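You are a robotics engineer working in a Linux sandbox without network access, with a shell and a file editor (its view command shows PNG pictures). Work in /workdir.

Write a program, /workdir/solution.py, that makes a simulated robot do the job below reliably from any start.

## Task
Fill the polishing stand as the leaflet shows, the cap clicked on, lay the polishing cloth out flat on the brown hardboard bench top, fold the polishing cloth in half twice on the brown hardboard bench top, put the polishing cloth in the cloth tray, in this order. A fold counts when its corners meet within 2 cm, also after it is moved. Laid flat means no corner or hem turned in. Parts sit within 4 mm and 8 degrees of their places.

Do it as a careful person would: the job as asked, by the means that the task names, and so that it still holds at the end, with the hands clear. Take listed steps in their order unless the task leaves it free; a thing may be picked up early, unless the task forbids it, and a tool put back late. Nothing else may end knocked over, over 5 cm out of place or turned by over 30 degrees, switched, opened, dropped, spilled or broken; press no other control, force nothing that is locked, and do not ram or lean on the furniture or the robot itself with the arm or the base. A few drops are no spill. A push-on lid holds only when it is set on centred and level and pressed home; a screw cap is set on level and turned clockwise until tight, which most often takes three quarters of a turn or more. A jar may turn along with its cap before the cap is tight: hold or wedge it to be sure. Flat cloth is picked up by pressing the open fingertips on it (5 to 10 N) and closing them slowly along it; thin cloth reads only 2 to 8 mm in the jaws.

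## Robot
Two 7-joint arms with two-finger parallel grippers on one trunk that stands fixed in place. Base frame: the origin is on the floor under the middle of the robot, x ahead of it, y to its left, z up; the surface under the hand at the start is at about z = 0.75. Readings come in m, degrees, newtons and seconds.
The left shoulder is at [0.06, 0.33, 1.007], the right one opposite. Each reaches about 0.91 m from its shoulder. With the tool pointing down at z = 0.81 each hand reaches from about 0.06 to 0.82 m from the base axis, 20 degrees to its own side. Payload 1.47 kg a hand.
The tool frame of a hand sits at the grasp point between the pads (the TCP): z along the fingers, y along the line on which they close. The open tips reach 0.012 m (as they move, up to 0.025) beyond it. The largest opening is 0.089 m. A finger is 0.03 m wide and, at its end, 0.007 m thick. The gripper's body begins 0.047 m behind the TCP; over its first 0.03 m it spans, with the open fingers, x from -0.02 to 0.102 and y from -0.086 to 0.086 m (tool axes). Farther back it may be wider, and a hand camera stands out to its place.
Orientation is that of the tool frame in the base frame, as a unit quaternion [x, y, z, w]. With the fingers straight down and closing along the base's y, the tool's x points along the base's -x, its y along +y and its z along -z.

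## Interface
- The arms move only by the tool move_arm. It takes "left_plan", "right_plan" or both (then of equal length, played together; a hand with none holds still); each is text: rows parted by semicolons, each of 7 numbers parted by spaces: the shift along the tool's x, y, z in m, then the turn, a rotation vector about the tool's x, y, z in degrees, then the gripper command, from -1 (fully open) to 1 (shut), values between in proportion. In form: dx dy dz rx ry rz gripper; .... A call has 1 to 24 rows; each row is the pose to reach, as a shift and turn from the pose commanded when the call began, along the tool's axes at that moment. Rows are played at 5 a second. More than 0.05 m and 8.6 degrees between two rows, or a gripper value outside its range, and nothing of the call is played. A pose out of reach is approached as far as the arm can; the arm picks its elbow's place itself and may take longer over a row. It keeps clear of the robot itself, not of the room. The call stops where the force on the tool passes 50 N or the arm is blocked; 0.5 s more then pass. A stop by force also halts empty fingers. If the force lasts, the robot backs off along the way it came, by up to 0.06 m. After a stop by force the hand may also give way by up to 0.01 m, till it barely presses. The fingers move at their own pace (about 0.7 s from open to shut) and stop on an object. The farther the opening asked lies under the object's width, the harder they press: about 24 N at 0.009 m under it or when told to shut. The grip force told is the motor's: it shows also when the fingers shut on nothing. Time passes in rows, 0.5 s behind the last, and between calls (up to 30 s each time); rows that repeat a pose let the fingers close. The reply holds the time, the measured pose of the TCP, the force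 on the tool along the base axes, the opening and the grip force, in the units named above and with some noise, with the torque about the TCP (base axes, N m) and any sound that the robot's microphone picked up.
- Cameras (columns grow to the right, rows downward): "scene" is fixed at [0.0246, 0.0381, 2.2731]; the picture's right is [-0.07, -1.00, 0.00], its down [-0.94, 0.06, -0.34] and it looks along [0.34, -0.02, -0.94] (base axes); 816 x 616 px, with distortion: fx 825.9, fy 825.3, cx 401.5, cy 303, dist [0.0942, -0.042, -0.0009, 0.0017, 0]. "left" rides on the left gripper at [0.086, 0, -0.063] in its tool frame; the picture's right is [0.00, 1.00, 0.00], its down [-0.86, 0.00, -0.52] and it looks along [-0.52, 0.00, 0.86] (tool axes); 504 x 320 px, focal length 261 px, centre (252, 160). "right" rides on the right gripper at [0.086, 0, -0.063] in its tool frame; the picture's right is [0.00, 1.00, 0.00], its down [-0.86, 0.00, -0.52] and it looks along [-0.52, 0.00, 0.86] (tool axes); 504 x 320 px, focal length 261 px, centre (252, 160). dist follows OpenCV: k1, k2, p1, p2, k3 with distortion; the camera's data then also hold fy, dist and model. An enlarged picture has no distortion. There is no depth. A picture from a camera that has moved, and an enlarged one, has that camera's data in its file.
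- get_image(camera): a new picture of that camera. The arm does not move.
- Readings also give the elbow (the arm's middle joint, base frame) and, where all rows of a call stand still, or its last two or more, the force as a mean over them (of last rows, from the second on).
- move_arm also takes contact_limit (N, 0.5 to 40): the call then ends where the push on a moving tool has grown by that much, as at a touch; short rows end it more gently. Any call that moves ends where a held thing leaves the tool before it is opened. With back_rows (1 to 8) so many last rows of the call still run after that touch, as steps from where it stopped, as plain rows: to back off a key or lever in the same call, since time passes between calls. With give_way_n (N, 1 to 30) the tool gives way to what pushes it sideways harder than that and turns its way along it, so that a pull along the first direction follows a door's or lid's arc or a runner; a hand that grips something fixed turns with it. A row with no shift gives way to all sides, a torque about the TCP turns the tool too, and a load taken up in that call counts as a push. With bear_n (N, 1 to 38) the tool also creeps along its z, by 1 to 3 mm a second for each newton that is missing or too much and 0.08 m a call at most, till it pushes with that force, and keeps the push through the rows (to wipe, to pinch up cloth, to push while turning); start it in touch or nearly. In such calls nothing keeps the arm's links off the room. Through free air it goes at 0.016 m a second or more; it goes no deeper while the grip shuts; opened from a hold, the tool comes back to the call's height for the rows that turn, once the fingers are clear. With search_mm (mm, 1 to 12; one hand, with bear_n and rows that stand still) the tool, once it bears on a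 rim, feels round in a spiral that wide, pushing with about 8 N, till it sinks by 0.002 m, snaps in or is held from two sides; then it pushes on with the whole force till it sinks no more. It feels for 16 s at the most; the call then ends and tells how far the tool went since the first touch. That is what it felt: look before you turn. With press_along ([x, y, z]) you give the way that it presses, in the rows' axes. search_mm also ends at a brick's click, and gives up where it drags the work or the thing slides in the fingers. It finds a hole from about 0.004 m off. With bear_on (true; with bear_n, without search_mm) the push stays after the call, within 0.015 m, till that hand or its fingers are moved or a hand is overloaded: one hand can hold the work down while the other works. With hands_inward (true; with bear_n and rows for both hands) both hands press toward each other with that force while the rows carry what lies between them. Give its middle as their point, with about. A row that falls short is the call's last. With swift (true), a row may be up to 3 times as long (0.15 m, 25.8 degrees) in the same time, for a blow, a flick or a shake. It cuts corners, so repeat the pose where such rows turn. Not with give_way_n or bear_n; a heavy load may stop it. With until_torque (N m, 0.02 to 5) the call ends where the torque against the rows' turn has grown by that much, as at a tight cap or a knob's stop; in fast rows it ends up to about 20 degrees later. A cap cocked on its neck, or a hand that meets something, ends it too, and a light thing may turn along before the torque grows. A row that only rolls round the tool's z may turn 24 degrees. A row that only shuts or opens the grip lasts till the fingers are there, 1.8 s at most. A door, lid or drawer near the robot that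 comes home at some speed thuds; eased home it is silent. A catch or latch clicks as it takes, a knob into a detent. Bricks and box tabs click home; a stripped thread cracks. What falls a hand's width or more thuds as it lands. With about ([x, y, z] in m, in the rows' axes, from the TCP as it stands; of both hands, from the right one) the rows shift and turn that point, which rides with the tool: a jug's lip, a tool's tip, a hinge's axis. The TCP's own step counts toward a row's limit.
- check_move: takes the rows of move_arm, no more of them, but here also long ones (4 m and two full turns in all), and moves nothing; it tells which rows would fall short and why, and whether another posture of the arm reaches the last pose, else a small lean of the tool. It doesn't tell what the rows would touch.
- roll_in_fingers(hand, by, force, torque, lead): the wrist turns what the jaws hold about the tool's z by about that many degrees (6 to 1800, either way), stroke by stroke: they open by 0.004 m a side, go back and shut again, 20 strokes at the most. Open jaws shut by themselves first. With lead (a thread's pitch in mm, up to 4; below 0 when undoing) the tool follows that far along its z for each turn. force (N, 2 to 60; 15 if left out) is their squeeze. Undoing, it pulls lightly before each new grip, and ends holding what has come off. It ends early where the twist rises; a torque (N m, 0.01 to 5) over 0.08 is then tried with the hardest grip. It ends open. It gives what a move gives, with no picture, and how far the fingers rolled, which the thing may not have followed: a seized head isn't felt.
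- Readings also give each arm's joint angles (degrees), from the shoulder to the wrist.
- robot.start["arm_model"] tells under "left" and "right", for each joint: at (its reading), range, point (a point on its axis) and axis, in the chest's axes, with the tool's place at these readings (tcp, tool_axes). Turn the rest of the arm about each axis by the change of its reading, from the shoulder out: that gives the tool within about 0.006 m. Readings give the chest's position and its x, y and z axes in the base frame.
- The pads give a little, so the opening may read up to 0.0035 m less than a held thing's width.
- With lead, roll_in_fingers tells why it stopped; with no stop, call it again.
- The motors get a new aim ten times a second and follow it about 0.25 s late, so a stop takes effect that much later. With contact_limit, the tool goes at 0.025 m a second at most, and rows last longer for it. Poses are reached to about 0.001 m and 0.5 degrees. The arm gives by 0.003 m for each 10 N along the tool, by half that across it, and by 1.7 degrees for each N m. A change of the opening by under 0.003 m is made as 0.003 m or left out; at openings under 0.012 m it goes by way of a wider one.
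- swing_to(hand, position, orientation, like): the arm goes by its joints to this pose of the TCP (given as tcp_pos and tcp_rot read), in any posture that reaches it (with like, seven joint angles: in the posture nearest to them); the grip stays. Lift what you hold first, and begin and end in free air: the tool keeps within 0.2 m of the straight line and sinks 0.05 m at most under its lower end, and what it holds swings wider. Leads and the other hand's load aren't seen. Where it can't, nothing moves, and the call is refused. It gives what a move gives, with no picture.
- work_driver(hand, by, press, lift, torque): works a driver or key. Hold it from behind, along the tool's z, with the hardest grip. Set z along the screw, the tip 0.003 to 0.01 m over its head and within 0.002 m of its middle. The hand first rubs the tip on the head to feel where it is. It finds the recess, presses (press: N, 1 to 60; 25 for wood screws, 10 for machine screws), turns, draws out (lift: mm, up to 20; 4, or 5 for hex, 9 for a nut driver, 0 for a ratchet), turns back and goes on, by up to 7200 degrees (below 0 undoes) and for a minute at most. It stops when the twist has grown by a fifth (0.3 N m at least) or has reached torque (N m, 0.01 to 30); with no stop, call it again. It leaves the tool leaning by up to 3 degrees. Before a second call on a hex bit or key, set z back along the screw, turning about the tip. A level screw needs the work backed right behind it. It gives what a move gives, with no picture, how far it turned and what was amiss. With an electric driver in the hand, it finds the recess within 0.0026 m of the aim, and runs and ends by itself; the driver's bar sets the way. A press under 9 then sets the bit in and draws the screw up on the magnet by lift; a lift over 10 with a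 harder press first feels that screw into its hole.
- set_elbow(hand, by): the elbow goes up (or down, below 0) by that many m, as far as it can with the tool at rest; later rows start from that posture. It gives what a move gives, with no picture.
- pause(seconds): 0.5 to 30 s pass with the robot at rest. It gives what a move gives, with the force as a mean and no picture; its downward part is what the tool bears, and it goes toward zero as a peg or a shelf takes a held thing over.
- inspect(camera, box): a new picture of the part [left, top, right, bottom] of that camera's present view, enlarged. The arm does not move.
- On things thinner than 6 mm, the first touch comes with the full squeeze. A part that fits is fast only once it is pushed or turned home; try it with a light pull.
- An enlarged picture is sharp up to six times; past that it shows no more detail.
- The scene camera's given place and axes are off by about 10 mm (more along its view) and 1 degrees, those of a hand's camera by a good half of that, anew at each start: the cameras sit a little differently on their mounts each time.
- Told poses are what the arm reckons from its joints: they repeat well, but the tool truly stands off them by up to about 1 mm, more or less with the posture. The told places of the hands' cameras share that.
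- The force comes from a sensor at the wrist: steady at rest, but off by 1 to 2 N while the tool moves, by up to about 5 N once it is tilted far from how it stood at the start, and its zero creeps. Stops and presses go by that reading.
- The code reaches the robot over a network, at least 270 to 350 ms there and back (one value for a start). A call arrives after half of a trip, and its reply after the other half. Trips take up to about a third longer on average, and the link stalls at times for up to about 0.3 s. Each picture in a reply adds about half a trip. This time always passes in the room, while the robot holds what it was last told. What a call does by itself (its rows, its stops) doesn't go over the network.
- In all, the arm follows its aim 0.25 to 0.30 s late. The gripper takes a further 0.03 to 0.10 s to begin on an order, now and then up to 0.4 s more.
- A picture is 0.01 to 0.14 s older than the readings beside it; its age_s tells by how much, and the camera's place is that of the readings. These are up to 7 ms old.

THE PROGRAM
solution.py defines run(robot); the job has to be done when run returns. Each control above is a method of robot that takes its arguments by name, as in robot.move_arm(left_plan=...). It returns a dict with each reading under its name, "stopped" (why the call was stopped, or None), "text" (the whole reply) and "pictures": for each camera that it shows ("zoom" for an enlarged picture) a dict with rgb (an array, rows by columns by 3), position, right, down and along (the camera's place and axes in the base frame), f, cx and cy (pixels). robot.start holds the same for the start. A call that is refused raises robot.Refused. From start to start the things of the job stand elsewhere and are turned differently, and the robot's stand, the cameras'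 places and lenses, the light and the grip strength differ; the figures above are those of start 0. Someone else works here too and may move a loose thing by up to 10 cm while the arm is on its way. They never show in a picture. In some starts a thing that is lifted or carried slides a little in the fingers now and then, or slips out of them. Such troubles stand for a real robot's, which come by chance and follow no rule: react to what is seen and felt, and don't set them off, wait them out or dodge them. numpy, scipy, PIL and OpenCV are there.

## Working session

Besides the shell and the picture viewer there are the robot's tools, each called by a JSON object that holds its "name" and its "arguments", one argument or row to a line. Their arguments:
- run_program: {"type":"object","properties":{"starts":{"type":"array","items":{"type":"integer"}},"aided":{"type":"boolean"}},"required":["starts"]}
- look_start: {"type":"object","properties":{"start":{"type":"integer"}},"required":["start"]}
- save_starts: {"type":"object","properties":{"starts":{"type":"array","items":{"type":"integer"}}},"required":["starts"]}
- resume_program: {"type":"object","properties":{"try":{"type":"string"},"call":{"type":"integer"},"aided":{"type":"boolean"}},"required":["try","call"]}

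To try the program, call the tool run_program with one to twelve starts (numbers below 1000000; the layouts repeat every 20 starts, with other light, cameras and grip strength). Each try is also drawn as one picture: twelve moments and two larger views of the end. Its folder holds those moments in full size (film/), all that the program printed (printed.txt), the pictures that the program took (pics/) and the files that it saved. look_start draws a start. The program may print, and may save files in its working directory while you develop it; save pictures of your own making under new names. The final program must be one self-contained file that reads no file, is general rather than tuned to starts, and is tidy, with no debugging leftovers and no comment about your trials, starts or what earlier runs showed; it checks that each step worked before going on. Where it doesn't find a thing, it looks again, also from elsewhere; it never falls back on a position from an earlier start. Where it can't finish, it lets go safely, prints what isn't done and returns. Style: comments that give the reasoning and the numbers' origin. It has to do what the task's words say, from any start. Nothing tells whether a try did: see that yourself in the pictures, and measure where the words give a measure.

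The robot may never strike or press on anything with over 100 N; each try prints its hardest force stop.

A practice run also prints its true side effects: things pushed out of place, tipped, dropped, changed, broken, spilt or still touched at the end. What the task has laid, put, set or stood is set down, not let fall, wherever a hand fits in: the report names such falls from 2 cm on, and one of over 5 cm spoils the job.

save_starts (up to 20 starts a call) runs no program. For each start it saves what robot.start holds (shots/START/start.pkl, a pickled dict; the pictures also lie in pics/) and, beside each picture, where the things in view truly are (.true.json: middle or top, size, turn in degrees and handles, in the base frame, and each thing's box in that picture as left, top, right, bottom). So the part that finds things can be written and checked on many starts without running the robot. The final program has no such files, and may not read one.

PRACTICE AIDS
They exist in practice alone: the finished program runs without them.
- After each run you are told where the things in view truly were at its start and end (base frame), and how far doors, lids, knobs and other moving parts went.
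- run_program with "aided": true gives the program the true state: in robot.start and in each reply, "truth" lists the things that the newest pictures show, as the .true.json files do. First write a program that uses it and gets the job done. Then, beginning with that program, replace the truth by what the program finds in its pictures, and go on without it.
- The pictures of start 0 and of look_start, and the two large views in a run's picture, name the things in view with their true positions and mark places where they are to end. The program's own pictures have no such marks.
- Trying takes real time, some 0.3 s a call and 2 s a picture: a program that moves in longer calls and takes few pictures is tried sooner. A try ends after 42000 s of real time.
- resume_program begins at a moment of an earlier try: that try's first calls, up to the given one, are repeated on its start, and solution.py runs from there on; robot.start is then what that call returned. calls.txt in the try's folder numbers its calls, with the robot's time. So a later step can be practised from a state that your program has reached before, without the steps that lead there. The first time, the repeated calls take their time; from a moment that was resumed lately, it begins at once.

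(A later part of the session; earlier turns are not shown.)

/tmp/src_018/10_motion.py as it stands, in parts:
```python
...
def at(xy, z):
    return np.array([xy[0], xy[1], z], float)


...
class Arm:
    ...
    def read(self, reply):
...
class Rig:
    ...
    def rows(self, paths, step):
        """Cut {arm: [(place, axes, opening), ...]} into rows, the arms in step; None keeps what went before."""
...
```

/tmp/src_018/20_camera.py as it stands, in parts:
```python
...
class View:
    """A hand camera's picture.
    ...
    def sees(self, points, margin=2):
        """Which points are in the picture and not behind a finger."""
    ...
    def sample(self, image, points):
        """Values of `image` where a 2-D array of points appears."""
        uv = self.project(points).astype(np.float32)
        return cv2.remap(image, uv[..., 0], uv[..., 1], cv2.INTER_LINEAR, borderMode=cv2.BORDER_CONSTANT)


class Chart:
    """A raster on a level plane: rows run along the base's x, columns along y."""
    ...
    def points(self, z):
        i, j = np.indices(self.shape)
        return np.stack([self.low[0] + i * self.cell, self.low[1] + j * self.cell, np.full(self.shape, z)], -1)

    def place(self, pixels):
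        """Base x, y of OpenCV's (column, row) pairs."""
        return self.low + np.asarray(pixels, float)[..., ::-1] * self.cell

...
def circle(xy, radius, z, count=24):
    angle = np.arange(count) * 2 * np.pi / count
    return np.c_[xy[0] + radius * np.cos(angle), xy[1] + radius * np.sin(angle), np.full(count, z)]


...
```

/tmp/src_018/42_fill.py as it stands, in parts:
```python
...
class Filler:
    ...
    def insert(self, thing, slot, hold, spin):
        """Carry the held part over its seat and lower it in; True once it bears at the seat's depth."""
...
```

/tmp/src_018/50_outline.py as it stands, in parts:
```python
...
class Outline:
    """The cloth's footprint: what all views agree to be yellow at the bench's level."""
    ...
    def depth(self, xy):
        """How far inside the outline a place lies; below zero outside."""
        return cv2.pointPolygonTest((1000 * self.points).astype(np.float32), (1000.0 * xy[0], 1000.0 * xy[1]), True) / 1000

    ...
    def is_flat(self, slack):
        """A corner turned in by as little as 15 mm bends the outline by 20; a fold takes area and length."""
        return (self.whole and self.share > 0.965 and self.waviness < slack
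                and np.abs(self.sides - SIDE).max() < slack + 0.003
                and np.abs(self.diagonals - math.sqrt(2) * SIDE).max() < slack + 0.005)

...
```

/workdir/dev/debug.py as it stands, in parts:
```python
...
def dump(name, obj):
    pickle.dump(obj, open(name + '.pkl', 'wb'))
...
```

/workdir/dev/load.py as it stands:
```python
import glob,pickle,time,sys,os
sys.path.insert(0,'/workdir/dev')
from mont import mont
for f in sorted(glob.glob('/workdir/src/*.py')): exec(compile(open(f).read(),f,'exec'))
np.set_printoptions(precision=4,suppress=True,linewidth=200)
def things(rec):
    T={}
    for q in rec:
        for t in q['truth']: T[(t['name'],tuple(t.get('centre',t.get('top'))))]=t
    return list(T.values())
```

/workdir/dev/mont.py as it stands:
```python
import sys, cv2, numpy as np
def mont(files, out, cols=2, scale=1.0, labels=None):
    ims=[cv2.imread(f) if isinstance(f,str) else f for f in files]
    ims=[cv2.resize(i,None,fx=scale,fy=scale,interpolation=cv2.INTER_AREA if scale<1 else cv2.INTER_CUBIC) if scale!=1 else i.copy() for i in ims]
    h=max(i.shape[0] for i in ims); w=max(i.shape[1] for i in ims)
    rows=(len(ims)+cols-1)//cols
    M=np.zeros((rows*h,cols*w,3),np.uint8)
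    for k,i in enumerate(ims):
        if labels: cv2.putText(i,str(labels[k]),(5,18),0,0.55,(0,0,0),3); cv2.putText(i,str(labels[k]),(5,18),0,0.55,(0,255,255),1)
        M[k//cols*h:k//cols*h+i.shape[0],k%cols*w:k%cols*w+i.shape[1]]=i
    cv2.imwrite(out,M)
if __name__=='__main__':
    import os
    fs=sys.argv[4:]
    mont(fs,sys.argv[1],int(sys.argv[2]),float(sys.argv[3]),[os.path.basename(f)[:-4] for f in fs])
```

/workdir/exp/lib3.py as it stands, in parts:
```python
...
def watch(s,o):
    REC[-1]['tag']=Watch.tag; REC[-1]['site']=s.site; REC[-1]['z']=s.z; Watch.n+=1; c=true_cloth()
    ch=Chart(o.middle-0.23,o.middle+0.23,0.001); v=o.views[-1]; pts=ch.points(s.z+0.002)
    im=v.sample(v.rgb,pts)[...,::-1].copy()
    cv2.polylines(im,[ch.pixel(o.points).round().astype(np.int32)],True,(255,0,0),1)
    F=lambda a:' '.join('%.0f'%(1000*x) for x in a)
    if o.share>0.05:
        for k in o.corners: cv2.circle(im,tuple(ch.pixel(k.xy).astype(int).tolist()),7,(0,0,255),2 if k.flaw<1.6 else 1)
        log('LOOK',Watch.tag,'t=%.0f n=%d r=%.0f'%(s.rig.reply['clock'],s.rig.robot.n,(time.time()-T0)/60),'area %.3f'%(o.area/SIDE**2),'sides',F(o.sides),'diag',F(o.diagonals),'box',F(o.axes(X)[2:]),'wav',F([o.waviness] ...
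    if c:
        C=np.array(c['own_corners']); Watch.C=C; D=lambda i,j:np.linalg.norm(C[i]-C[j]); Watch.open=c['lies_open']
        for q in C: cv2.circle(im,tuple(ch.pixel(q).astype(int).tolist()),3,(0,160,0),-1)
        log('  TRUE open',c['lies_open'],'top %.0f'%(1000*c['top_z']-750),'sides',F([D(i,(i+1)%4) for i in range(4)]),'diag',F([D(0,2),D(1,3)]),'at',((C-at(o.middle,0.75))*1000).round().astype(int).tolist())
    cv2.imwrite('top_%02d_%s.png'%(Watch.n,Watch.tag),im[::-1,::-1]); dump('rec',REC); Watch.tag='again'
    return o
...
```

View /tmp/m.png

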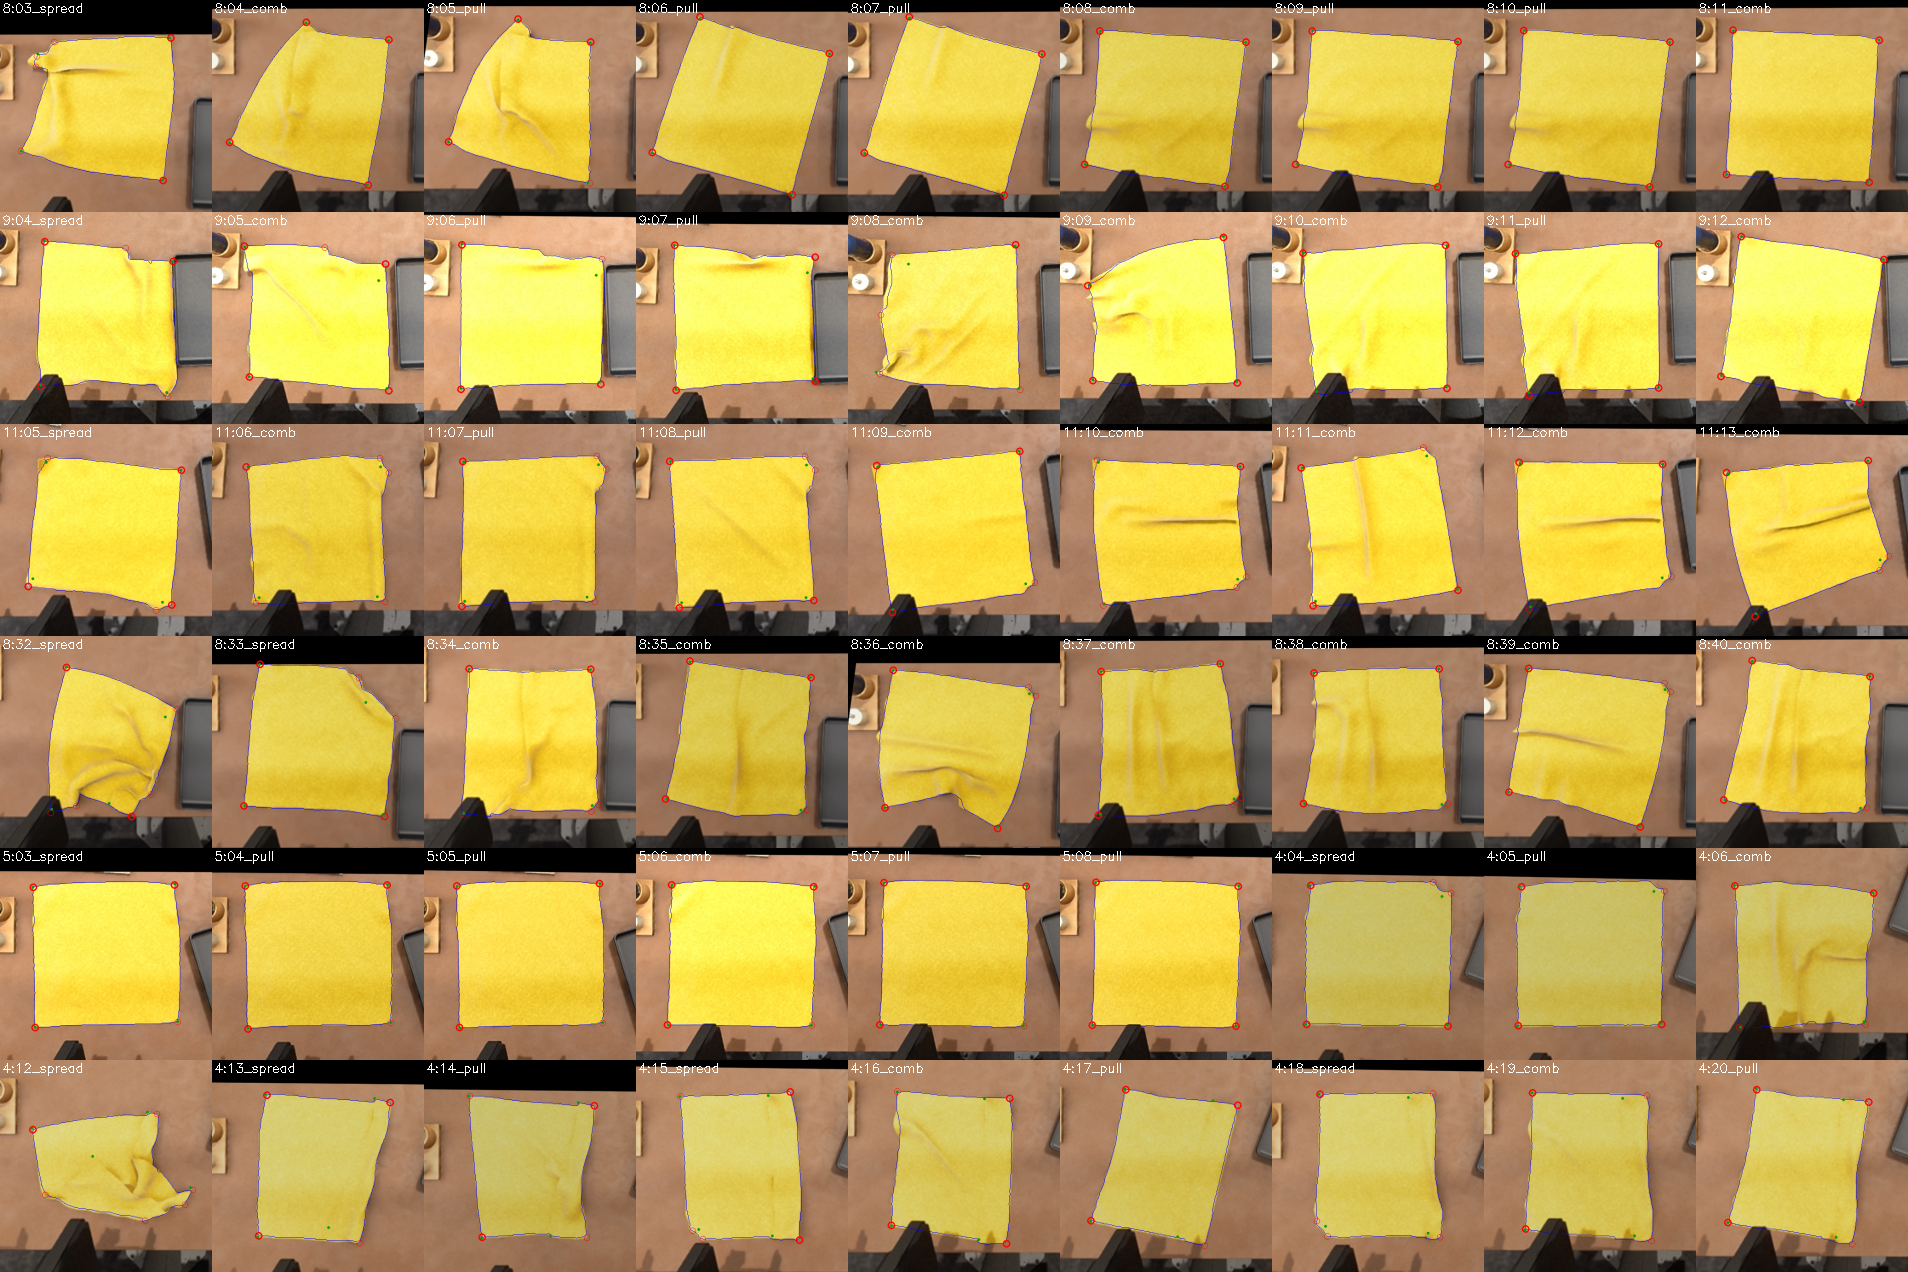

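```bash
cd /workdir; cat > dev/looks.py <<'E'
exec(open('/workdir/dev/load.py').read())
def looks(run,n):
    R=pickle.load(open('/workdir/runs/%s_start%d/rec.pkl'%(run,n),'rb')); k=0
    for i,q in enumerate(R):
        if 'tag' in q:
            k+=1; views=[View(r['pic'],r['mount'],r['w'],r['bench']) for r in R[i-1:i+1]]
            c=[t for r in R[i-1:i+1] for t in r['truth'] if t['name']=='polishing cloth']
            yield k,q['tag'],views,q['z'],(c[0] if c else None),q['site']
def outline(views,z,c):
    m=np.array(c['centre'][:2]); return Outline(views,Chart(m-0.3,m+0.3,0.001),z)
E
cat > /tmp/f1.py <<'E'
exec(open('/workdir/dev/looks.py').read())
ims=[]; rows=[]
for n in range(12):
    for k,tag,views,z,c,site in looks('018',n):
        if not c or c['lies_open']<0.85: continue
        o=outline(views,z,c); C=np.array(c['own_corners'])
        d=[o.depth(p) for p in C]
        sides=np.linalg.norm(C-np.roll(C,1,0),axis=1)
        fl=[min([k_.flaw for k_ in o.corners if np.linalg.norm(k_.xy-q)<0.008],default=9) for q in o.quad]
        rows.append((n,k,tag,c['lies_open'],1000*c['top_z']-750,1000*max(d),1000*sides.min(),o.share,1000*o.sides.min(),1000*o.waviness,max(fl),o.is_flat(0.007),o.is_flat(0.011)))
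        for p,dd in zip(C,d):
            if 0.006<dd<0.03 and len(ims)<48:
                ch=Chart(p[:2]-0.045,p[:2]+0.045,0.0006); 
                v=min([v for v in views if v.sees(at(p,z))] or views,key=lambda v:np.linalg.norm(v.place[:2]-p[:2]))
                im=v.sample(v.rgb,ch.points(z+0.002))[::-1,::-1,::-1].copy()
                cv2.putText(im,'%d:%d z%.0f'%(n,k,1000*p[2]-750),(2,12),0,0.42,(255,0,0),1); cv2.circle(im,(75,75),1,(0,0,255),-1); ims.append(im[:150,:150])
pickle.dump(rows,open('/tmp/flatrows.pkl','wb'))
for r in sorted(rows,key=lambda r:-r[3]):
    if r[7]>0.965: print('%d:%d %s open %.2f top %.0f in %.0f side %.0f | share %.3f side %.0f wav %.0f flaw %.1f %d %d'%r)
while len(ims)%12: ims.append(ims[0]*0)
cv2.imwrite('/tmp/m.png',np.vstack([np.hstack(ims[i:i+12]) for i in range(0,len(ims),12)]))
E
python3 /tmp/f1.py; grep -h "^def \|^    def " exp/e[345].py exp/lib[12].py exp/c[12].py | tr '\n' ' ' | cut -c1-1200
```

```text
2:21 comb open 1.00 top 13 in 3 side 303 | share 1.007 side 303 wav 10 flaw 2.7 0 1
5:4 pull open 1.00 top 15 in -1 side 300 | share 1.006 side 302 wav 9 flaw 1.6 0 1
5:5 pull open 1.00 top 14 in -0 side 302 | share 1.009 side 302 wav 8 flaw 1.6 0 1
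8:7 pull open 1.00 top 17 in -0 side 300 | share 1.010 side 300 wav 7 flaw 1.3 0 1
8:11 comb open 1.00 top 9 in -0 side 307 | share 1.020 side 310 wav 7 flaw 1.7 1 1
8:23 comb open 1.00 top 10 in 1 side 306 | share 1.011 side 308 wav 4 flaw 1.7 1 1
10:15 pull open 1.00 top 23 in 1 side 305 | share 1.005 side 305 wav 5 flaw 1.6 1 1
11:9 comb open 1.00 top 20 in 10 side 288 | share 1.016 side 287 wav 19 flaw 2.3 0 0
11:18 comb open 1.00 top 23 in 5 side 297 | share 1.018 side 299 wav 13 flaw 1.8 0 0
11:19 pull open 1.00 top 17 in 3 side 305 | share 1.026 side 308 wav 8 flaw 1.5 0 1
0:6 pull open 0.99 top 12 in 2 side 303 | share 1.007 side 304 wav 5 flaw 1.3 1 1
1:5 pull open 0.99 top 7 in -2 side 309 | share 1.003 side 308 wav 5 flaw 1.5 1 1
2:3 comb open 0.99 top 7 in 1 side 307 | share 1.010 side 309 wav 6 flaw 1.4 1 1
2:19 spread open 0.99 top 13 in 1 side 296 | share 1.006 side 296 wav 9 flaw 9.0 0 0
3:8 pull open 0.99 top 10 in 2 side 307 | share 1.009 side 308 wav 7 flaw 1.4 0 1
3:9 pull open 0.99 top 9 in 3 side 309 | share 1.013 side 311 wav 5 flaw 1.7 1 1
4:5 pull open 0.99 top 11 in 10 side 287 | share 0.999 side 289 wav 21 flaw 2.2 0 0
5:6 comb open 0.99 top 12 in -0 side 303 | share 1.007 side 303 wav 10 flaw 1.8 0 1
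5:7 pull open 0.99 top 10 in -1 side 304 | share 1.010 side 305 wav 8 flaw 1.7 0 1
5:8 pull open 0.99 top 9 in -1 side 305 | share 1.015 side 305 wav 7 flaw 1.5 0 1
8:6 pull open 0.99 top 19 in 1 side 292 | share 1.004 side 294 wav 8 flaw 1.3 0 0
9:12 comb open 0.99 top 10 in 1 side 305 | share 1.007 side 306 wav 6 flaw 1.4 1 1
10:7 comb open 0.99 top 10 in 1 side 307 | share 1.007 side 308 wav 7 flaw 2.4 1 1
2:20 comb open 0.98 top 13 in 1 side 298 | share 1.006 side 299 wav 7 flaw 2.6 0 1
2:22 comb open 0.98 top 14 in 1 side 295 | share 1.006 side 300 wav 6 flaw 2.4 0 1
4:4 spread open 0.98 top 11 in 10 side 279 | share 0.993 side 289 wav 23 flaw 2.1 0 0
4:8 pull open 0.98 top 10 in 3 side 299 | share 1.009 side 306 wav 5 flaw 1.9 1 1
4:24 spread open 0.98 top 15 in 11 side 289 | share 0.993 side 292 wav 22 flaw 4.3 0 0
4:25 comb open 0.98 top 15 in 2 side 304 | share 0.999 side 306 wav 4 flaw 1.4 1 1
5:3 spread open 0.98 top 15 in -1 side 299 | share 0.995 side 299 wav 9 flaw 1.8 0 1
8:8 comb open 0.98 top 23 in -0 side 291 | share 0.991 side 293 wav 9 flaw 1.3 0 0
8:9 pull open 0.98 top 23 in 1 side 292 | share 0.996 side 293 wav 9 flaw 1.2 0 0
8:10 pull open 0.98 top 22 in 0 side 293 | share 1.000 side 294 wav 8 flaw 1.2 0 0
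10:14 pull open 0.98 top 23 in 1 side 300 | share 0.989 side 301 wav 9 flaw 1.7 0 1
11:31 comb open 0.98 top 13 in 1 side 306 | share 1.010 side 309 wav 6 flaw 1.2 1 1
10:6 comb open 0.97 top 14 in 27 side 265 | share 0.977 side 270 wav 38 flaw 3.1 0 0
1:4 comb open 0.96 top 11 in -1 side 302 | share 0.976 side 302 wav 7 flaw 1.7 0 0
2:24 comb open 0.96 top 13 in 3 side 297 | share 0.985 side 297 wav 7 flaw 2.2 0 0
3:5 spread open 0.96 top 25 in 3 side 302 | share 0.985 side 300 wav 9 flaw 1.9 0 1
3:6 comb open 0.96 top 26 in 3 side 301 | share 0.989 side 302 wav 9 flaw 2.3 0 1
10:4 spread open 0.96 top 19 in 25 side 262 | share 0.968 side 271 wav 37 flaw 3.7 0 0
10:5 comb open 0.96 top 13 in 27 side 267 | share 0.985 side 276 wav 32 flaw 3.2 0 0
11:30 comb open 0.95 top 15 in 30 side 254 | share 0.975 side 253 wav 39 flaw 2.8 0 0
def tip(w): return 0.012+math.sqrt(0.055**2-(w/2-0.009)**2)-0.04204 def run(robot): def run(robot): def aim_pose(target,yaw,pitch,dist): def run(robot):     def shot(a,tag,box=None):     def go(a,pose,tag): def yellow(v): def bisector(v,p): def near_yaw(arm,xy,yaw,prefer): def pinch(rig,spots,F=7,rows=5): def top_view(rig,arm,xy,h=0.42,yaw=None): def left_of(u): return np.array([-u[1],u[0]]) def spun(u,a): return turn(UP,a)[:2,:2]@u def hand_points(p,R,w): def hands_gap(poses,w=0.04):     def __init__(s,rig,n):     def ready(s):     def look(s,tag):     def snap(s,arm,tag):     def peek(s,arm,tag):     def move(s,paths,step=0.025,**k):     def hover(s,spots,w):     def land(s,spots,w,F):     def pinch(s,spots,w,F=7):     def drop(s,arms):     def stretch(s,most):     def release(s,arms,d,mode,w=0.04,h=0.005): def leaned(arm,tip,R): def tip_of(arm): return arm.p+TIP*arm.R[:,2] def left_of(u): return np.array([-u[1],u[0]]) def hand_points(p,R,w):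 def hands_gap(spots,w=0.055):     def __init__(s,rig,kit):     def park(s,arm):     def look(s,tag,xy=None):     def pinch(s,spots,w=0.055,F=7):     def move(s,paths,step=0.025):     def stretch(s,most=0.34):     def release(s,arms,w,mode): 
```

View /tmp/m.png

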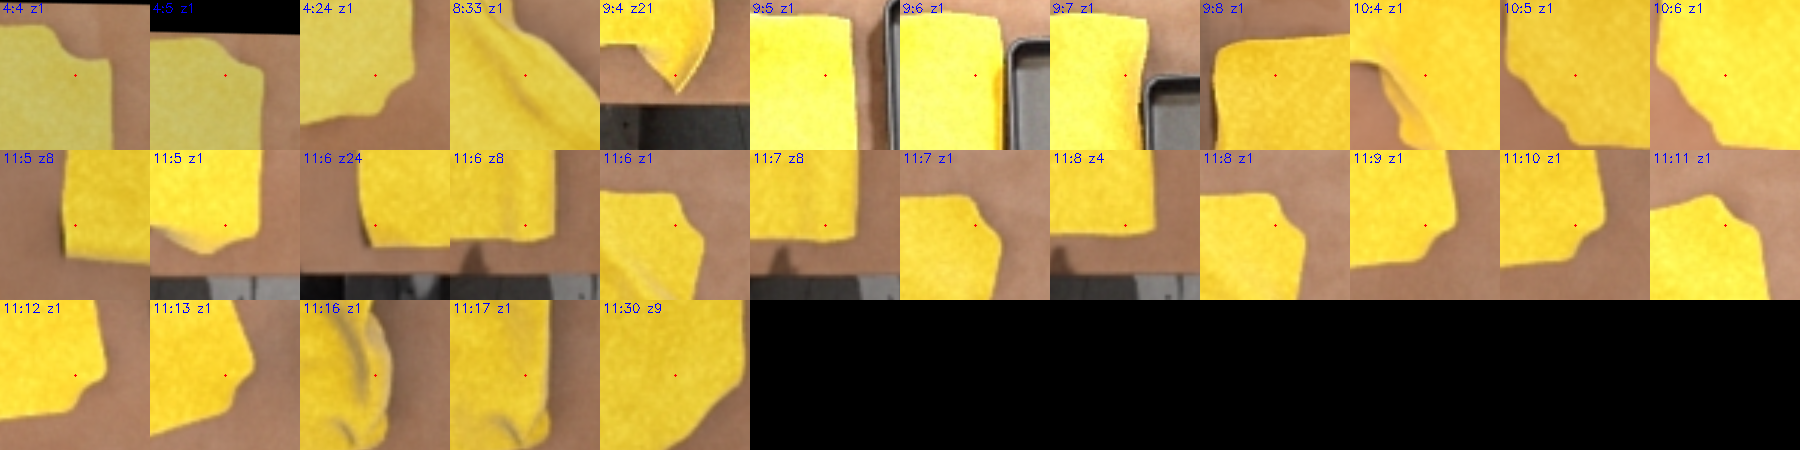

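```bash
cd /workdir; cat runs/019_start0/log.txt runs/020_start2/log.txt | cut -c1-200; ls runs/019_start0 runs/020_start2 | tr '\n' ' '; cat exp/r4.py; for n in 0 1 2 3 4 5 8 9 10 11; do grep -A8 "fold angle" runs/018_start$n/log.txt | grep -E "fold angle|pinch|lifted|taut|laid" | awk '/fold angle/{printf "\n'$n' %s>%s ",$3,$5; next} {printf "%s | ",$0}' | tr -s ' ' | sed 's/pinch//; s/lifted/L/; s/laid None/D/; s/0\.00/./g'; done | cut -c1-130
```

```text
runs/019_start0: calls.txt film film.png printed.txt solution.py  runs/020_start2: calls.txt film film.png printed.txt solution.py def run(robot):
    import traceback
    t0=time.time()
    try:
        c=resumed(robot,'011_4'); rig=c.rig; L,R=rig.arms; h=c.hands; z=c.z
        o=c.look(); m=o.box.mean(axis=0); edge=next(x for x in np.arange(0.15,0.6,0.002) if c.bench.margin([x,m[1]])>0.001)
        log('edge',edge,'middle',m,'site',c.site,'tray',c.tray.T[:2,3])
        spin=wrap(heading(o.box[1]-o.box[0]),90)
        s0=Stance(m,0,45+spin,0.12,(45+spin,45+spin))
        log('allows',h.allows(h.approach(s0)+[s0]))
        h.glide(h.approach(s0),0.04,0.0); h.land(dict(zip(rig.arms,s0.spots)),3)
        def slide(S,step=0.012):
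            ways=[h.poses(s) for s in S]
            stop=rig.follow({a:[(at(w[a][0],a.p[2]),w[a][1],None) for w in ways] for a in rig.arms},step,onward=True,bear_n=3)
            log('slid',stop,L.force,R.force,L.tip[2]-z,R.tip[2]-z,rig.reply['clock'])
        y=c.site[1]
        s1=s0.but(middle=np.array([edge+0.18,y])); s2=s1.but(angle=-45,yaws=np.array([-45,-45.])); s3=s2.but(middle=np.array([edge+0.156-0.045,y]))
        slide([s1]); corners_now(rig,'near',R)
        slide(blended([s1,s2],8)); corners_now(rig,'turned',R)
        slide([s3]); C=corners_now(rig,'over',R)
        r=rig.robot.inspect(camera='scene',box=[330,330,560,500]); cv2.imwrite('z_0_over.png',np.ascontiguousarray(r['pictures']['zoom']['rgb'][...,::-1]))
        slide([s2.but(middle=np.array([edge+0.19,y]))],0.008); corners_now(rig,'back',R)
        h.withdraw(rig.arms); Watch.tag='comb'; o=c.look()
        zoom(rig,R,at(Watch.C[1],z),'ear',0.07)
    except Exception:
        log(traceback.format_exc())
    log('wall',time.time()-t0)

0 -0>0  l w 2.4 r w 2.8 | L .24 .28 | taut at 283 pull 0.2 w 2.4 2.8 | D .24 .28 | 
0 -2>0  l w 14.8 r w 8.0 | L 0.0148 .56 | taut at 111 pull 3.0 w 14.8 3.6 | D 0.0148 .36 | 
1 86>90  l w 2.7 r w 2.5 | L .27 .25 | taut at 284 pull 2.2 w 2.7 2.5 | D .27 .25 | 
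1 3>15  l w 12.0 r w 7.3 | L 0.012 .6 | taut at 118 pull 1.5 w 11.5 6.0 | D 0.012 .67 | 
2 2>0  l w 2.3 r w 2.3 | L .23 .23 | taut at 285 pull 0.5 w 2.3 2.3 | D .23 .23 | 
2 1>0  l w 14.8 r w 5.6 | L 0.0148 .43 | taut at 117 pull 5.3 w 14.8 4.3 | D 0.0148 .43 | 
2 4>0  l w 2.3 r w 2.3 | L .23 .23 | taut at 278 pull -0.2 w 2.3 2.3 | D .23 .23 | 
2 -1>0  l w 14.8 r w 13.1 | L 0.0148 0.0128 | taut at 117 pull 4.7 w 14.8 12.8 | D 0.0148 0.0128 | 
3 90>90  l w 2.8 r w 2.3 | L .28 .23 | taut at 283 pull 1.4 w 2.8 2.3 | D .28 .23 | 
3 -2>15  l w 5.3 r w 3.9 | L .53 .37 | taut at 117 pull 1.5 w 5.3 3.7 | D .48 .39 | 
4 91>90  l w 2.3 r w 6.1 | L .23 .23 | taut at 289 pull 2.2 w 2.3 2.3 | D .23 .23 | 
4 0>30  l w 14.7 r w 14.1 | L 0.0145 0.0141 | taut at 108 pull 4.2 w 14.5 14.1 | D 0.0145 0.0141 | 
4 89>90  l w 2.3 r w 2.3 | L .23 .23 | taut at 280 pull 0.8 w 2.3 2.3 | D .23 .23 | 
4 -3>30  l w 14.7 r w 6.7 | L 0.0145 .36 | taut at 107 pull 9.1 w 14.5 3.6 | D 0.0145 .36 | 
5 -1>0  l w 2.3 r w 2.8 | L .23 .28 | taut at 285 pull 1.6 w 2.3 2.8 | D .23 .28 | 
5 -2>0  l w 14.7 r w 6.4 | L 0.0147 .55 | taut at 111 pull 4.5 w 14.7 5.5 | D 0.0147 .55 | 
8 -4>0  l w 2.5 r w 2.5 | L .25 .25 | taut at 285 pull 0.8 w 2.5 2.5 | D .25 .25 | 
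8 -3>0  l w 14.7 r w 5.5 | L 0.0147 .47 | taut at 111 pull 8.2 w 14.7 4.7 | D 0.0147 .47 | 
8 6>0  l w 2.5 r w 2.7 | L .25 .27 | taut at 280 pull 2.0 w 2.5 2.7 | D .25 .27 | 
8 -0>0  l w 14.7 r w 4.0 | L 0.0147 .4 | taut at 114 pull 3.7 w 14.7 4.0 | D 0.0147 .4 | 
9 -10>0  l w 2.9 r w 2.5 | L .29 .25 | taut at 282 pull 0.0 w 2.9 2.5 | D .29 .25 | 
9 -11>0  l w 15.2 r w 14.8 | L 0.0148 0.0144 | taut at 108 pull 7.5 w 14.8 14.4 | D 0.0148 0.0141 | 
10 92>90  l w 2.7 r w 6.7 | L .27 .27 | taut at 285 pull 0.3 w 2.7 2.7 | 
10 -2>15  l w 15.1 r w 4.9 | L 0.0151 .41 | taut at 110 pull 2.7 w 15.1 4.1 | D 0.0149 .43 | 
10 -86>-75  l w 2.4 r w 2.7 | L .24 .24 | taut at 283 pull 0.4 w 2.4 2.4 | D .24 .24 | 
10 17>15  l w 14.3 r w 7.3 | L 0.0143 .67 | taut at 109 pull 6.5 w 14.3 6.7 | D 0.0143 .67 | 
11 1>0  l w 2.9 r w 2.9 | L .29 .23 | taut at 285 pull 1.4 w 2.9 2.3 | D .29 .23 | 
11 -4>0  l w 16.0 r w 4.3 | L 0.0151 .43 | taut at 110 pull 6.9 w 15.1 4.3 | D 0.0151 .43 | 
11 -2>0  l w 2.3 r w 6.5 | L .23 .23 | taut at 283 pull 1.3 w 2.3 2.3 | D .23 .23 | 
11 -2>0  l w 15.7 r w 14.8 | L 0.0151 0.0144 | taut at 116 pull 3.6 w 15.1 14.4 | D 0.0151 0.0144 | cat: runs/019_start0/log.txt: No such file or directory
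cat: runs/020_start2/log.txt: No such file or directory
```

```bash
cd /workdir; for n in 1 2 3 4 5 8 9 10 11; do grep -A1 -E "LOOK fold" runs/018_start$n/log.txt | grep TRUE | cut -c8-140 | sed "s/^/$n /"; done; python3 - <<'E'
import glob,cv2,numpy as np,sys
sys.path.insert(0,'dev'); from mont import mont
F=[]
for n in (3,8,4,2,10):
    f=sorted(glob.glob('runs/018_start%d/top_*_fold.png'%n)); F+=f[:4]
mont([cv2.imread(f)[50:410,50:410] for f in F],'/tmp/m.png',6,0.85,[f[14:-9] for f in F])
E
```

```text
1 open 0.52 top 19 sides 29 310 18 316 diag 332 293 at [[170, 56, 1], [148, 75, 2], [-162, 71, 1], [-145, 78, 3]]
1 open 0.33 top 28 sides 114 59 136 53 diag 96 164 at [[57, 78, 1], [115, -19, 17], [58, -18, 1], [16, 111, 1]]
2 open 0.52 top 19 sides 310 14 313 10 diag 321 302 at [[83, 158, 3], [77, -152, 3], [69, -163, 1], [77, 150, 1]]
2 open 0.3 top 37 sides 20 64 25 58 diag 70 46 at [[74, 76, 1], [62, 60, 4], [106, 14, 2], [81, 18, 1]]
2 open 0.52 top 19 sides 6 317 14 307 diag 321 303 at [[79, 158, 4], [75, 154, 1], [68, -163, 1], [70, -149, 1]]
2 open 0.35 top 42 sides 151 86 192 37 diag 188 138 at [[85, 87, 3], [32, -54, 1], [105, -100, 1], [48, 83, 3]]
3 open 0.51 top 26 sides 314 25 309 6 diag 308 315 at [[-151, 78, 7], [162, 49, 3], [157, 73, 1], [-152, 72, 5]]
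3 open 0.3 top 34 sides 18 24 45 40 diag 21 57 at [[35, 82, 1], [20, 91, 3], [41, 102, 1], [74, 72, 1]]
4 open 0.48 top 20 sides 313 6 313 13 diag 313 313 at [[157, 67, 1], [-156, 68, 5], [-156, 73, 8], [157, 80, 3]]
4 open 0.35 top 35 sides 100 160 26 201 diag 190 158 at [[141, -39, 1], [41, -45, 1], [30, 115, 1], [5, 109, 3]]
4 open 0.5 top 20 sides 18 307 7 317 diag 317 308 at [[165, 62, 2], [156, 72, 14], [-151, 82, 6], [-152, 75, 5]]
4 open 0.27 top 34 sides 36 15 44 30 diag 39 44 at [[64, 89, 3], [32, 101, 15], [27, 101, 1], [50, 63, 1]]
5 open 0.52 top 20 sides 8 313 8 311 diag 316 308 at [[74, -156, 12], [68, -153, 8], [68, 160, 1], [74, 155, 2]]
5 open 0.32 top 36 sides 86 20 95 8 diag 99 82 at [[58, 85, 6], [96, 8, 16], [100, -5, 1], [63, 82, 1]]
8 open 0.53 top 19 sides 316 8 314 8 diag 317 313 at [[78, 159, 2], [74, -157, 3], [66, -158, 1], [71, 156, 1]]
8 open 0.28 top 25 sides 5 54 20 39 diag 58 36 at [[75, 75, 1], [74, 70, 3], [98, 22, 2], [96, 42, 1]]
8 open 0.52 top 20 sides 10 312 9 313 diag 320 305 at [[69, 161, 1], [75, 153, 4], [73, -159, 6], [73, -152, 1]]
8 open 0.33 top 27 sides 114 14 68 55 diag 123 59 at [[118, -23, 1], [67, 79, 1], [54, 82, 4], [92, 26, 1]]
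9 open 0.51 top 20 sides 313 11 316 10 diag 317 312 at [[79, 159, 1], [75, -154, 1], [65, -158, 1], [69, 158, 1]]
9 open 0.33 top 39 sides 28 135 71 130 diag 133 117 at [[84, 82, 1], [57, 75, 3], [112, -48, 2], [41, -41, 1]]
10 open 0.51 top 20 sides 314 13 318 13 diag 319 313 at [[-155, 82, 6], [158, 65, 1], [163, 53, 1], [-155, 70, 2]]
10 open 0.36 top 36 sides 38 183 66 148 diag 179 139 at [[65, 105, 1], [29, 93, 3], [120, -65, 14], [59, -43, 1]]
10 open 0.51 top 25 sides 11 314 26 309 diag 317 305 at [[-173, 31, 2], [-167, 22, 1], [135, 108, 1], [126, 104, 25]]
10 open 0.3 top 35 sides 58 3 65 26 diag 58 64 at [[53, 89, 1], [96, 50, 1], [98, 52, 2], [44, 80, 24]]
11 open 0.52 top 21 sides 316 11 313 8 diag 316 313 at [[70, 158, 1], [68, -158, 1], [79, -158, 1], [77, 155, 1]]
11 open 0.31 top 31 sides 9 87 10 78 diag 84 80 at [[98, 7, 1], [102, 6, 9], [58, 81, 5], [67, 78, 7]]
11 open 0.52 top 20 sides 311 21 317 10 diag 319 309 at [[78, -161, 3], [68, 150, 16], [80, 158, 1], [68, -159, 1]]
11 open 0.33 top 44 sides 24 118 20 93 diag 98 115 at [[68, 62, 8], [71, 85, 1], [105, -28, 1], [101, -24, 20]]
```

View /tmp/m.png

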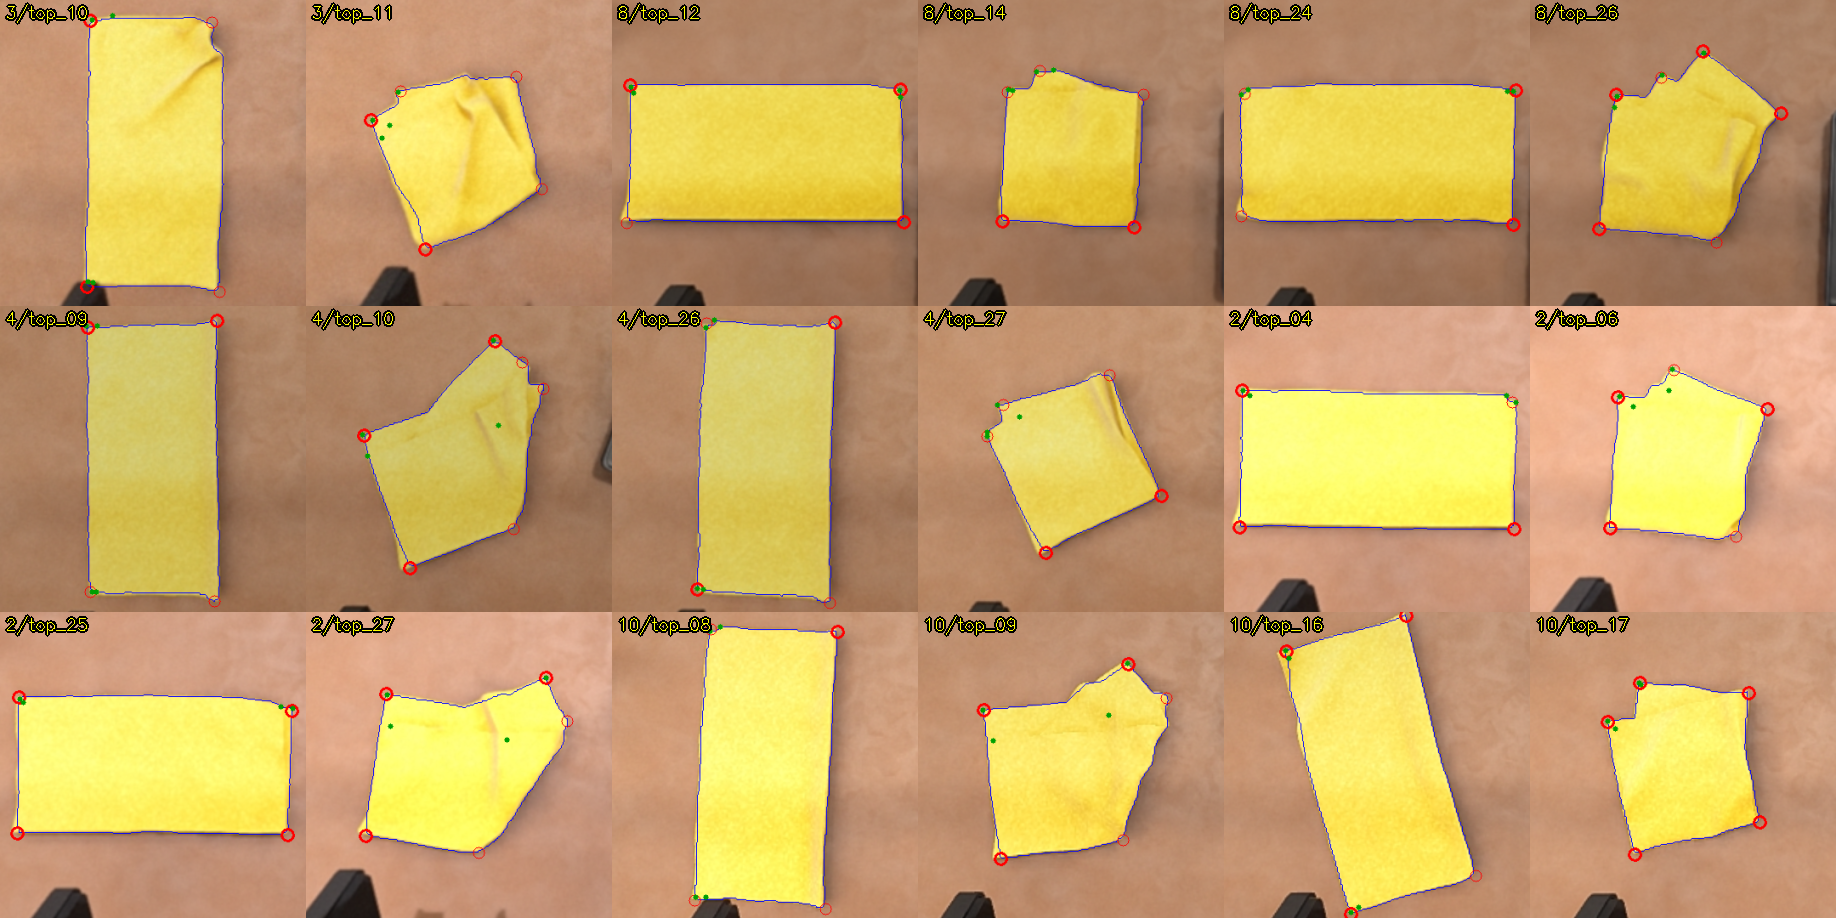

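```bash
cd /workdir; cat dev/state.py dev/res.sh; ls dev/state; head -3 runs/017_start4/calls.txt; tail -2 runs/017_start4/calls.txt; cat runs/017_start4/log.txt | cut -c1-180 | head -8; grep -E "LOOK" runs/018_start2/log.txt | cut -c1-70 | head -8; grep -E "LOOK" runs/011_start4/log.txt | cut -c1-100|head -12; cat runs/019_start0/printed.txt | head -3
```

```text
"""state.py run starts...: what a resumed cloth experiment needs, from that run's records"""
exec(open('/workdir/dev/load.py').read())
log=lambda *a:None
run=sys.argv[1]
for n in sys.argv[2:]:
    d='/workdir/runs/%s_start%s/'%(run,n); rec=pickle.load(open(d+'rec.pkl','rb')); txt=open(d+'log.txt').read().split('\n')
    nums=lambda l:[float(x) for x in re.findall(r'-?\d+\.\d*(?:e-?\d+)?',l)]
    last=lambda k:nums([l for l in txt if l.startswith(k)][-1])
    st=last('stand'); tr=last('tray ['); z=last('calibrate')[6]
    arm=lambda a:[q for q in rec if q['arm']==a]
    mount={a:arm(a)[-1]['mount'] for a in('left','right')}; col={a:arm(a)[-1]['bench'] for a in('left','right')}
    V=lambda a,k:[View(q['pic'],mount[a],q['w'],col[a]) for q in arm(a)[:k]]
    b=Bench(); b.z=z; stand=Thing(STAND,frame(st[:3],turn(UP,st[3]))); L=V('left',10); b.add(L); b.find_leaflet(L,stand); b.add(V('right',6))
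    clocks={int(l.split()[0]):float(l.split()[1]) for l in open(d+'calls.txt') if l[0].isdigit()}
    pickle.dump(dict(mount=mount,col=col,z=z,stand=stand.T,tray=frame(at(tr[:2],z),turn(UP,tr[2])),site=np.array(last('site')[:2]),bench={k:v for k,v in vars(b).items() if k!='chart'},clocks=clocks),open('/workdir/dev/state/%s_%s.pkl'%(run,n),'wb'))
#!/bin/bash
# res.sh cols scale : logs and montage of the newest batch
cd /workdir; n=$(ls runs | tail -1 | cut -d_ -f1); D=$(ls -d runs/${n}_*)
for d in $D; do echo "== $d $(tail -1 $d/calls.txt)"; cut -c1-${4:-220} $d/log.txt; done
python3 dev/mont.py v/a.png ${1:-3} ${2:-1} $(for d in $D; do ls $d/pics/*.png | grep -v 000_ | grep -E "${3:-.}"; done); date
011_0.pkl
011_1.pkl
011_13.pkl
011_15.pkl
011_18.pkl
011_2.pkl
011_4.pkl
011_6.pkl
011_7.pkl
011_8.pkl
011_9.pkl
1 3.6 s swing_to
2 7.9 s swing_to
3 9.4 s move_arm
167 387.5 s get_image
168 388.4 s inspect
tray [ 0.6189 -0.2897] 69.25132833759356 1.0
LOOK heap t=358 n=6 area 1.010 sides 284 315 309 316 diag 440 426 wav 22 whole True flat False flaws 1.8 2.6 1.2 1.2
  TRUE open 0.99 top 16 sides 295 288 312 308 diag 437 413 at [[156, 155, 4], [133, -139, 1], [-155, -152, 1], [-152, 160, 1]]
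edge 0.31800000000000017 middle [0.6027 0.0641] site [0.5563 0.0641] tray [ 0.6189 -0.2897]
allows True
slid None [ 1.6 -0.2  3.5] [0.6 0.1 2.2] 0.002011887701409365 0.0018120818444967712 369.9
   T near [[683, 214, 3], [650, -76, 1], [371, -92, 1], [370, 223, 1]] top 0.765
slid None [-0.4  0.5  2.7] [ 0.4 -0.4  2. ] 0.002112614152606107 0.0019124690378959919 374.5
LOOK heap t=505 n=240 r=26 area 0.318 sides 157 127 236 171 diag 217 2
LOOK spread t=556 n=258 r=33 area 0.882 sides 273 307 295 256 diag 422
LOOK comb t=576 n=267 r=34 area 1.011 sides 310 312 309 317 diag 433 4
LOOK fold t=615 n=282 r=38 area 0.525 sides 158 308 161 323 diag 359 3
LOOK turn2 t=634 n=291 r=39 area 0.522 sides 322 155 306 162 diag 344 
LOOK fold t=670 n=305 r=44 area 0.283 sides 154 176 155 149 diag 215 2
LOOK turn1 t=693 n=315 r=45 area 0.290 sides 156 150 153 178 diag 216 
LOOK stow t=716 n=327 r=46 area 0.280 sides 156 154 154 178 diag 220 2
LOOK heap t=154 n=69 area 0.342 sides 202 137 157 216 diag 278 216 wav 82 whole True flat False flaw
LOOK spread t=213 n=89 area 0.746 sides 292 287 292 183 diag 410 326 wav 19 whole True flat False fl
LOOK spread t=256 n=106 area 0.976 sides 290 307 295 313 diag 430 423 wav 22 whole True flat False f
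LOOK spread t=294 n=122 area 0.952 sides 315 276 286 311 diag 428 411 wav 21 whole True flat False f
LOOK spread t=352 n=145 area 1.000 sides 282 312 306 313 diag 436 422 wav 22 whole True flat False f
LOOK spread t=408 n=165 area 0.954 sides 313 305 283 254 diag 420 394 wav 22 whole True flat False f
LOOK spread t=466 n=185 area 0.963 sides 309 290 264 310 diag 400 427 wav 21 whole True flat False f
LOOK fold_once t=505 n=203 area 0.171 sides 144 116 153 105 diag 185 185 wav 13 whole False flat Fal
LOOK fold_again t=514 n=209 area 0.174 sides 156 116 154 106 diag 194 186 wav 6 whole False flat Fal
LOOK fold_again t=520 n=215 area 0.178 sides 155 117 153 108 diag 195 187 wav 5 whole False flat Fal
LOOK fold_again t=530 n=219 area 0.501 sides 328 151 311 154 diag 355 353 wav 8 whole True flat Fals
begin 01:15:36
end 01:16:33
```

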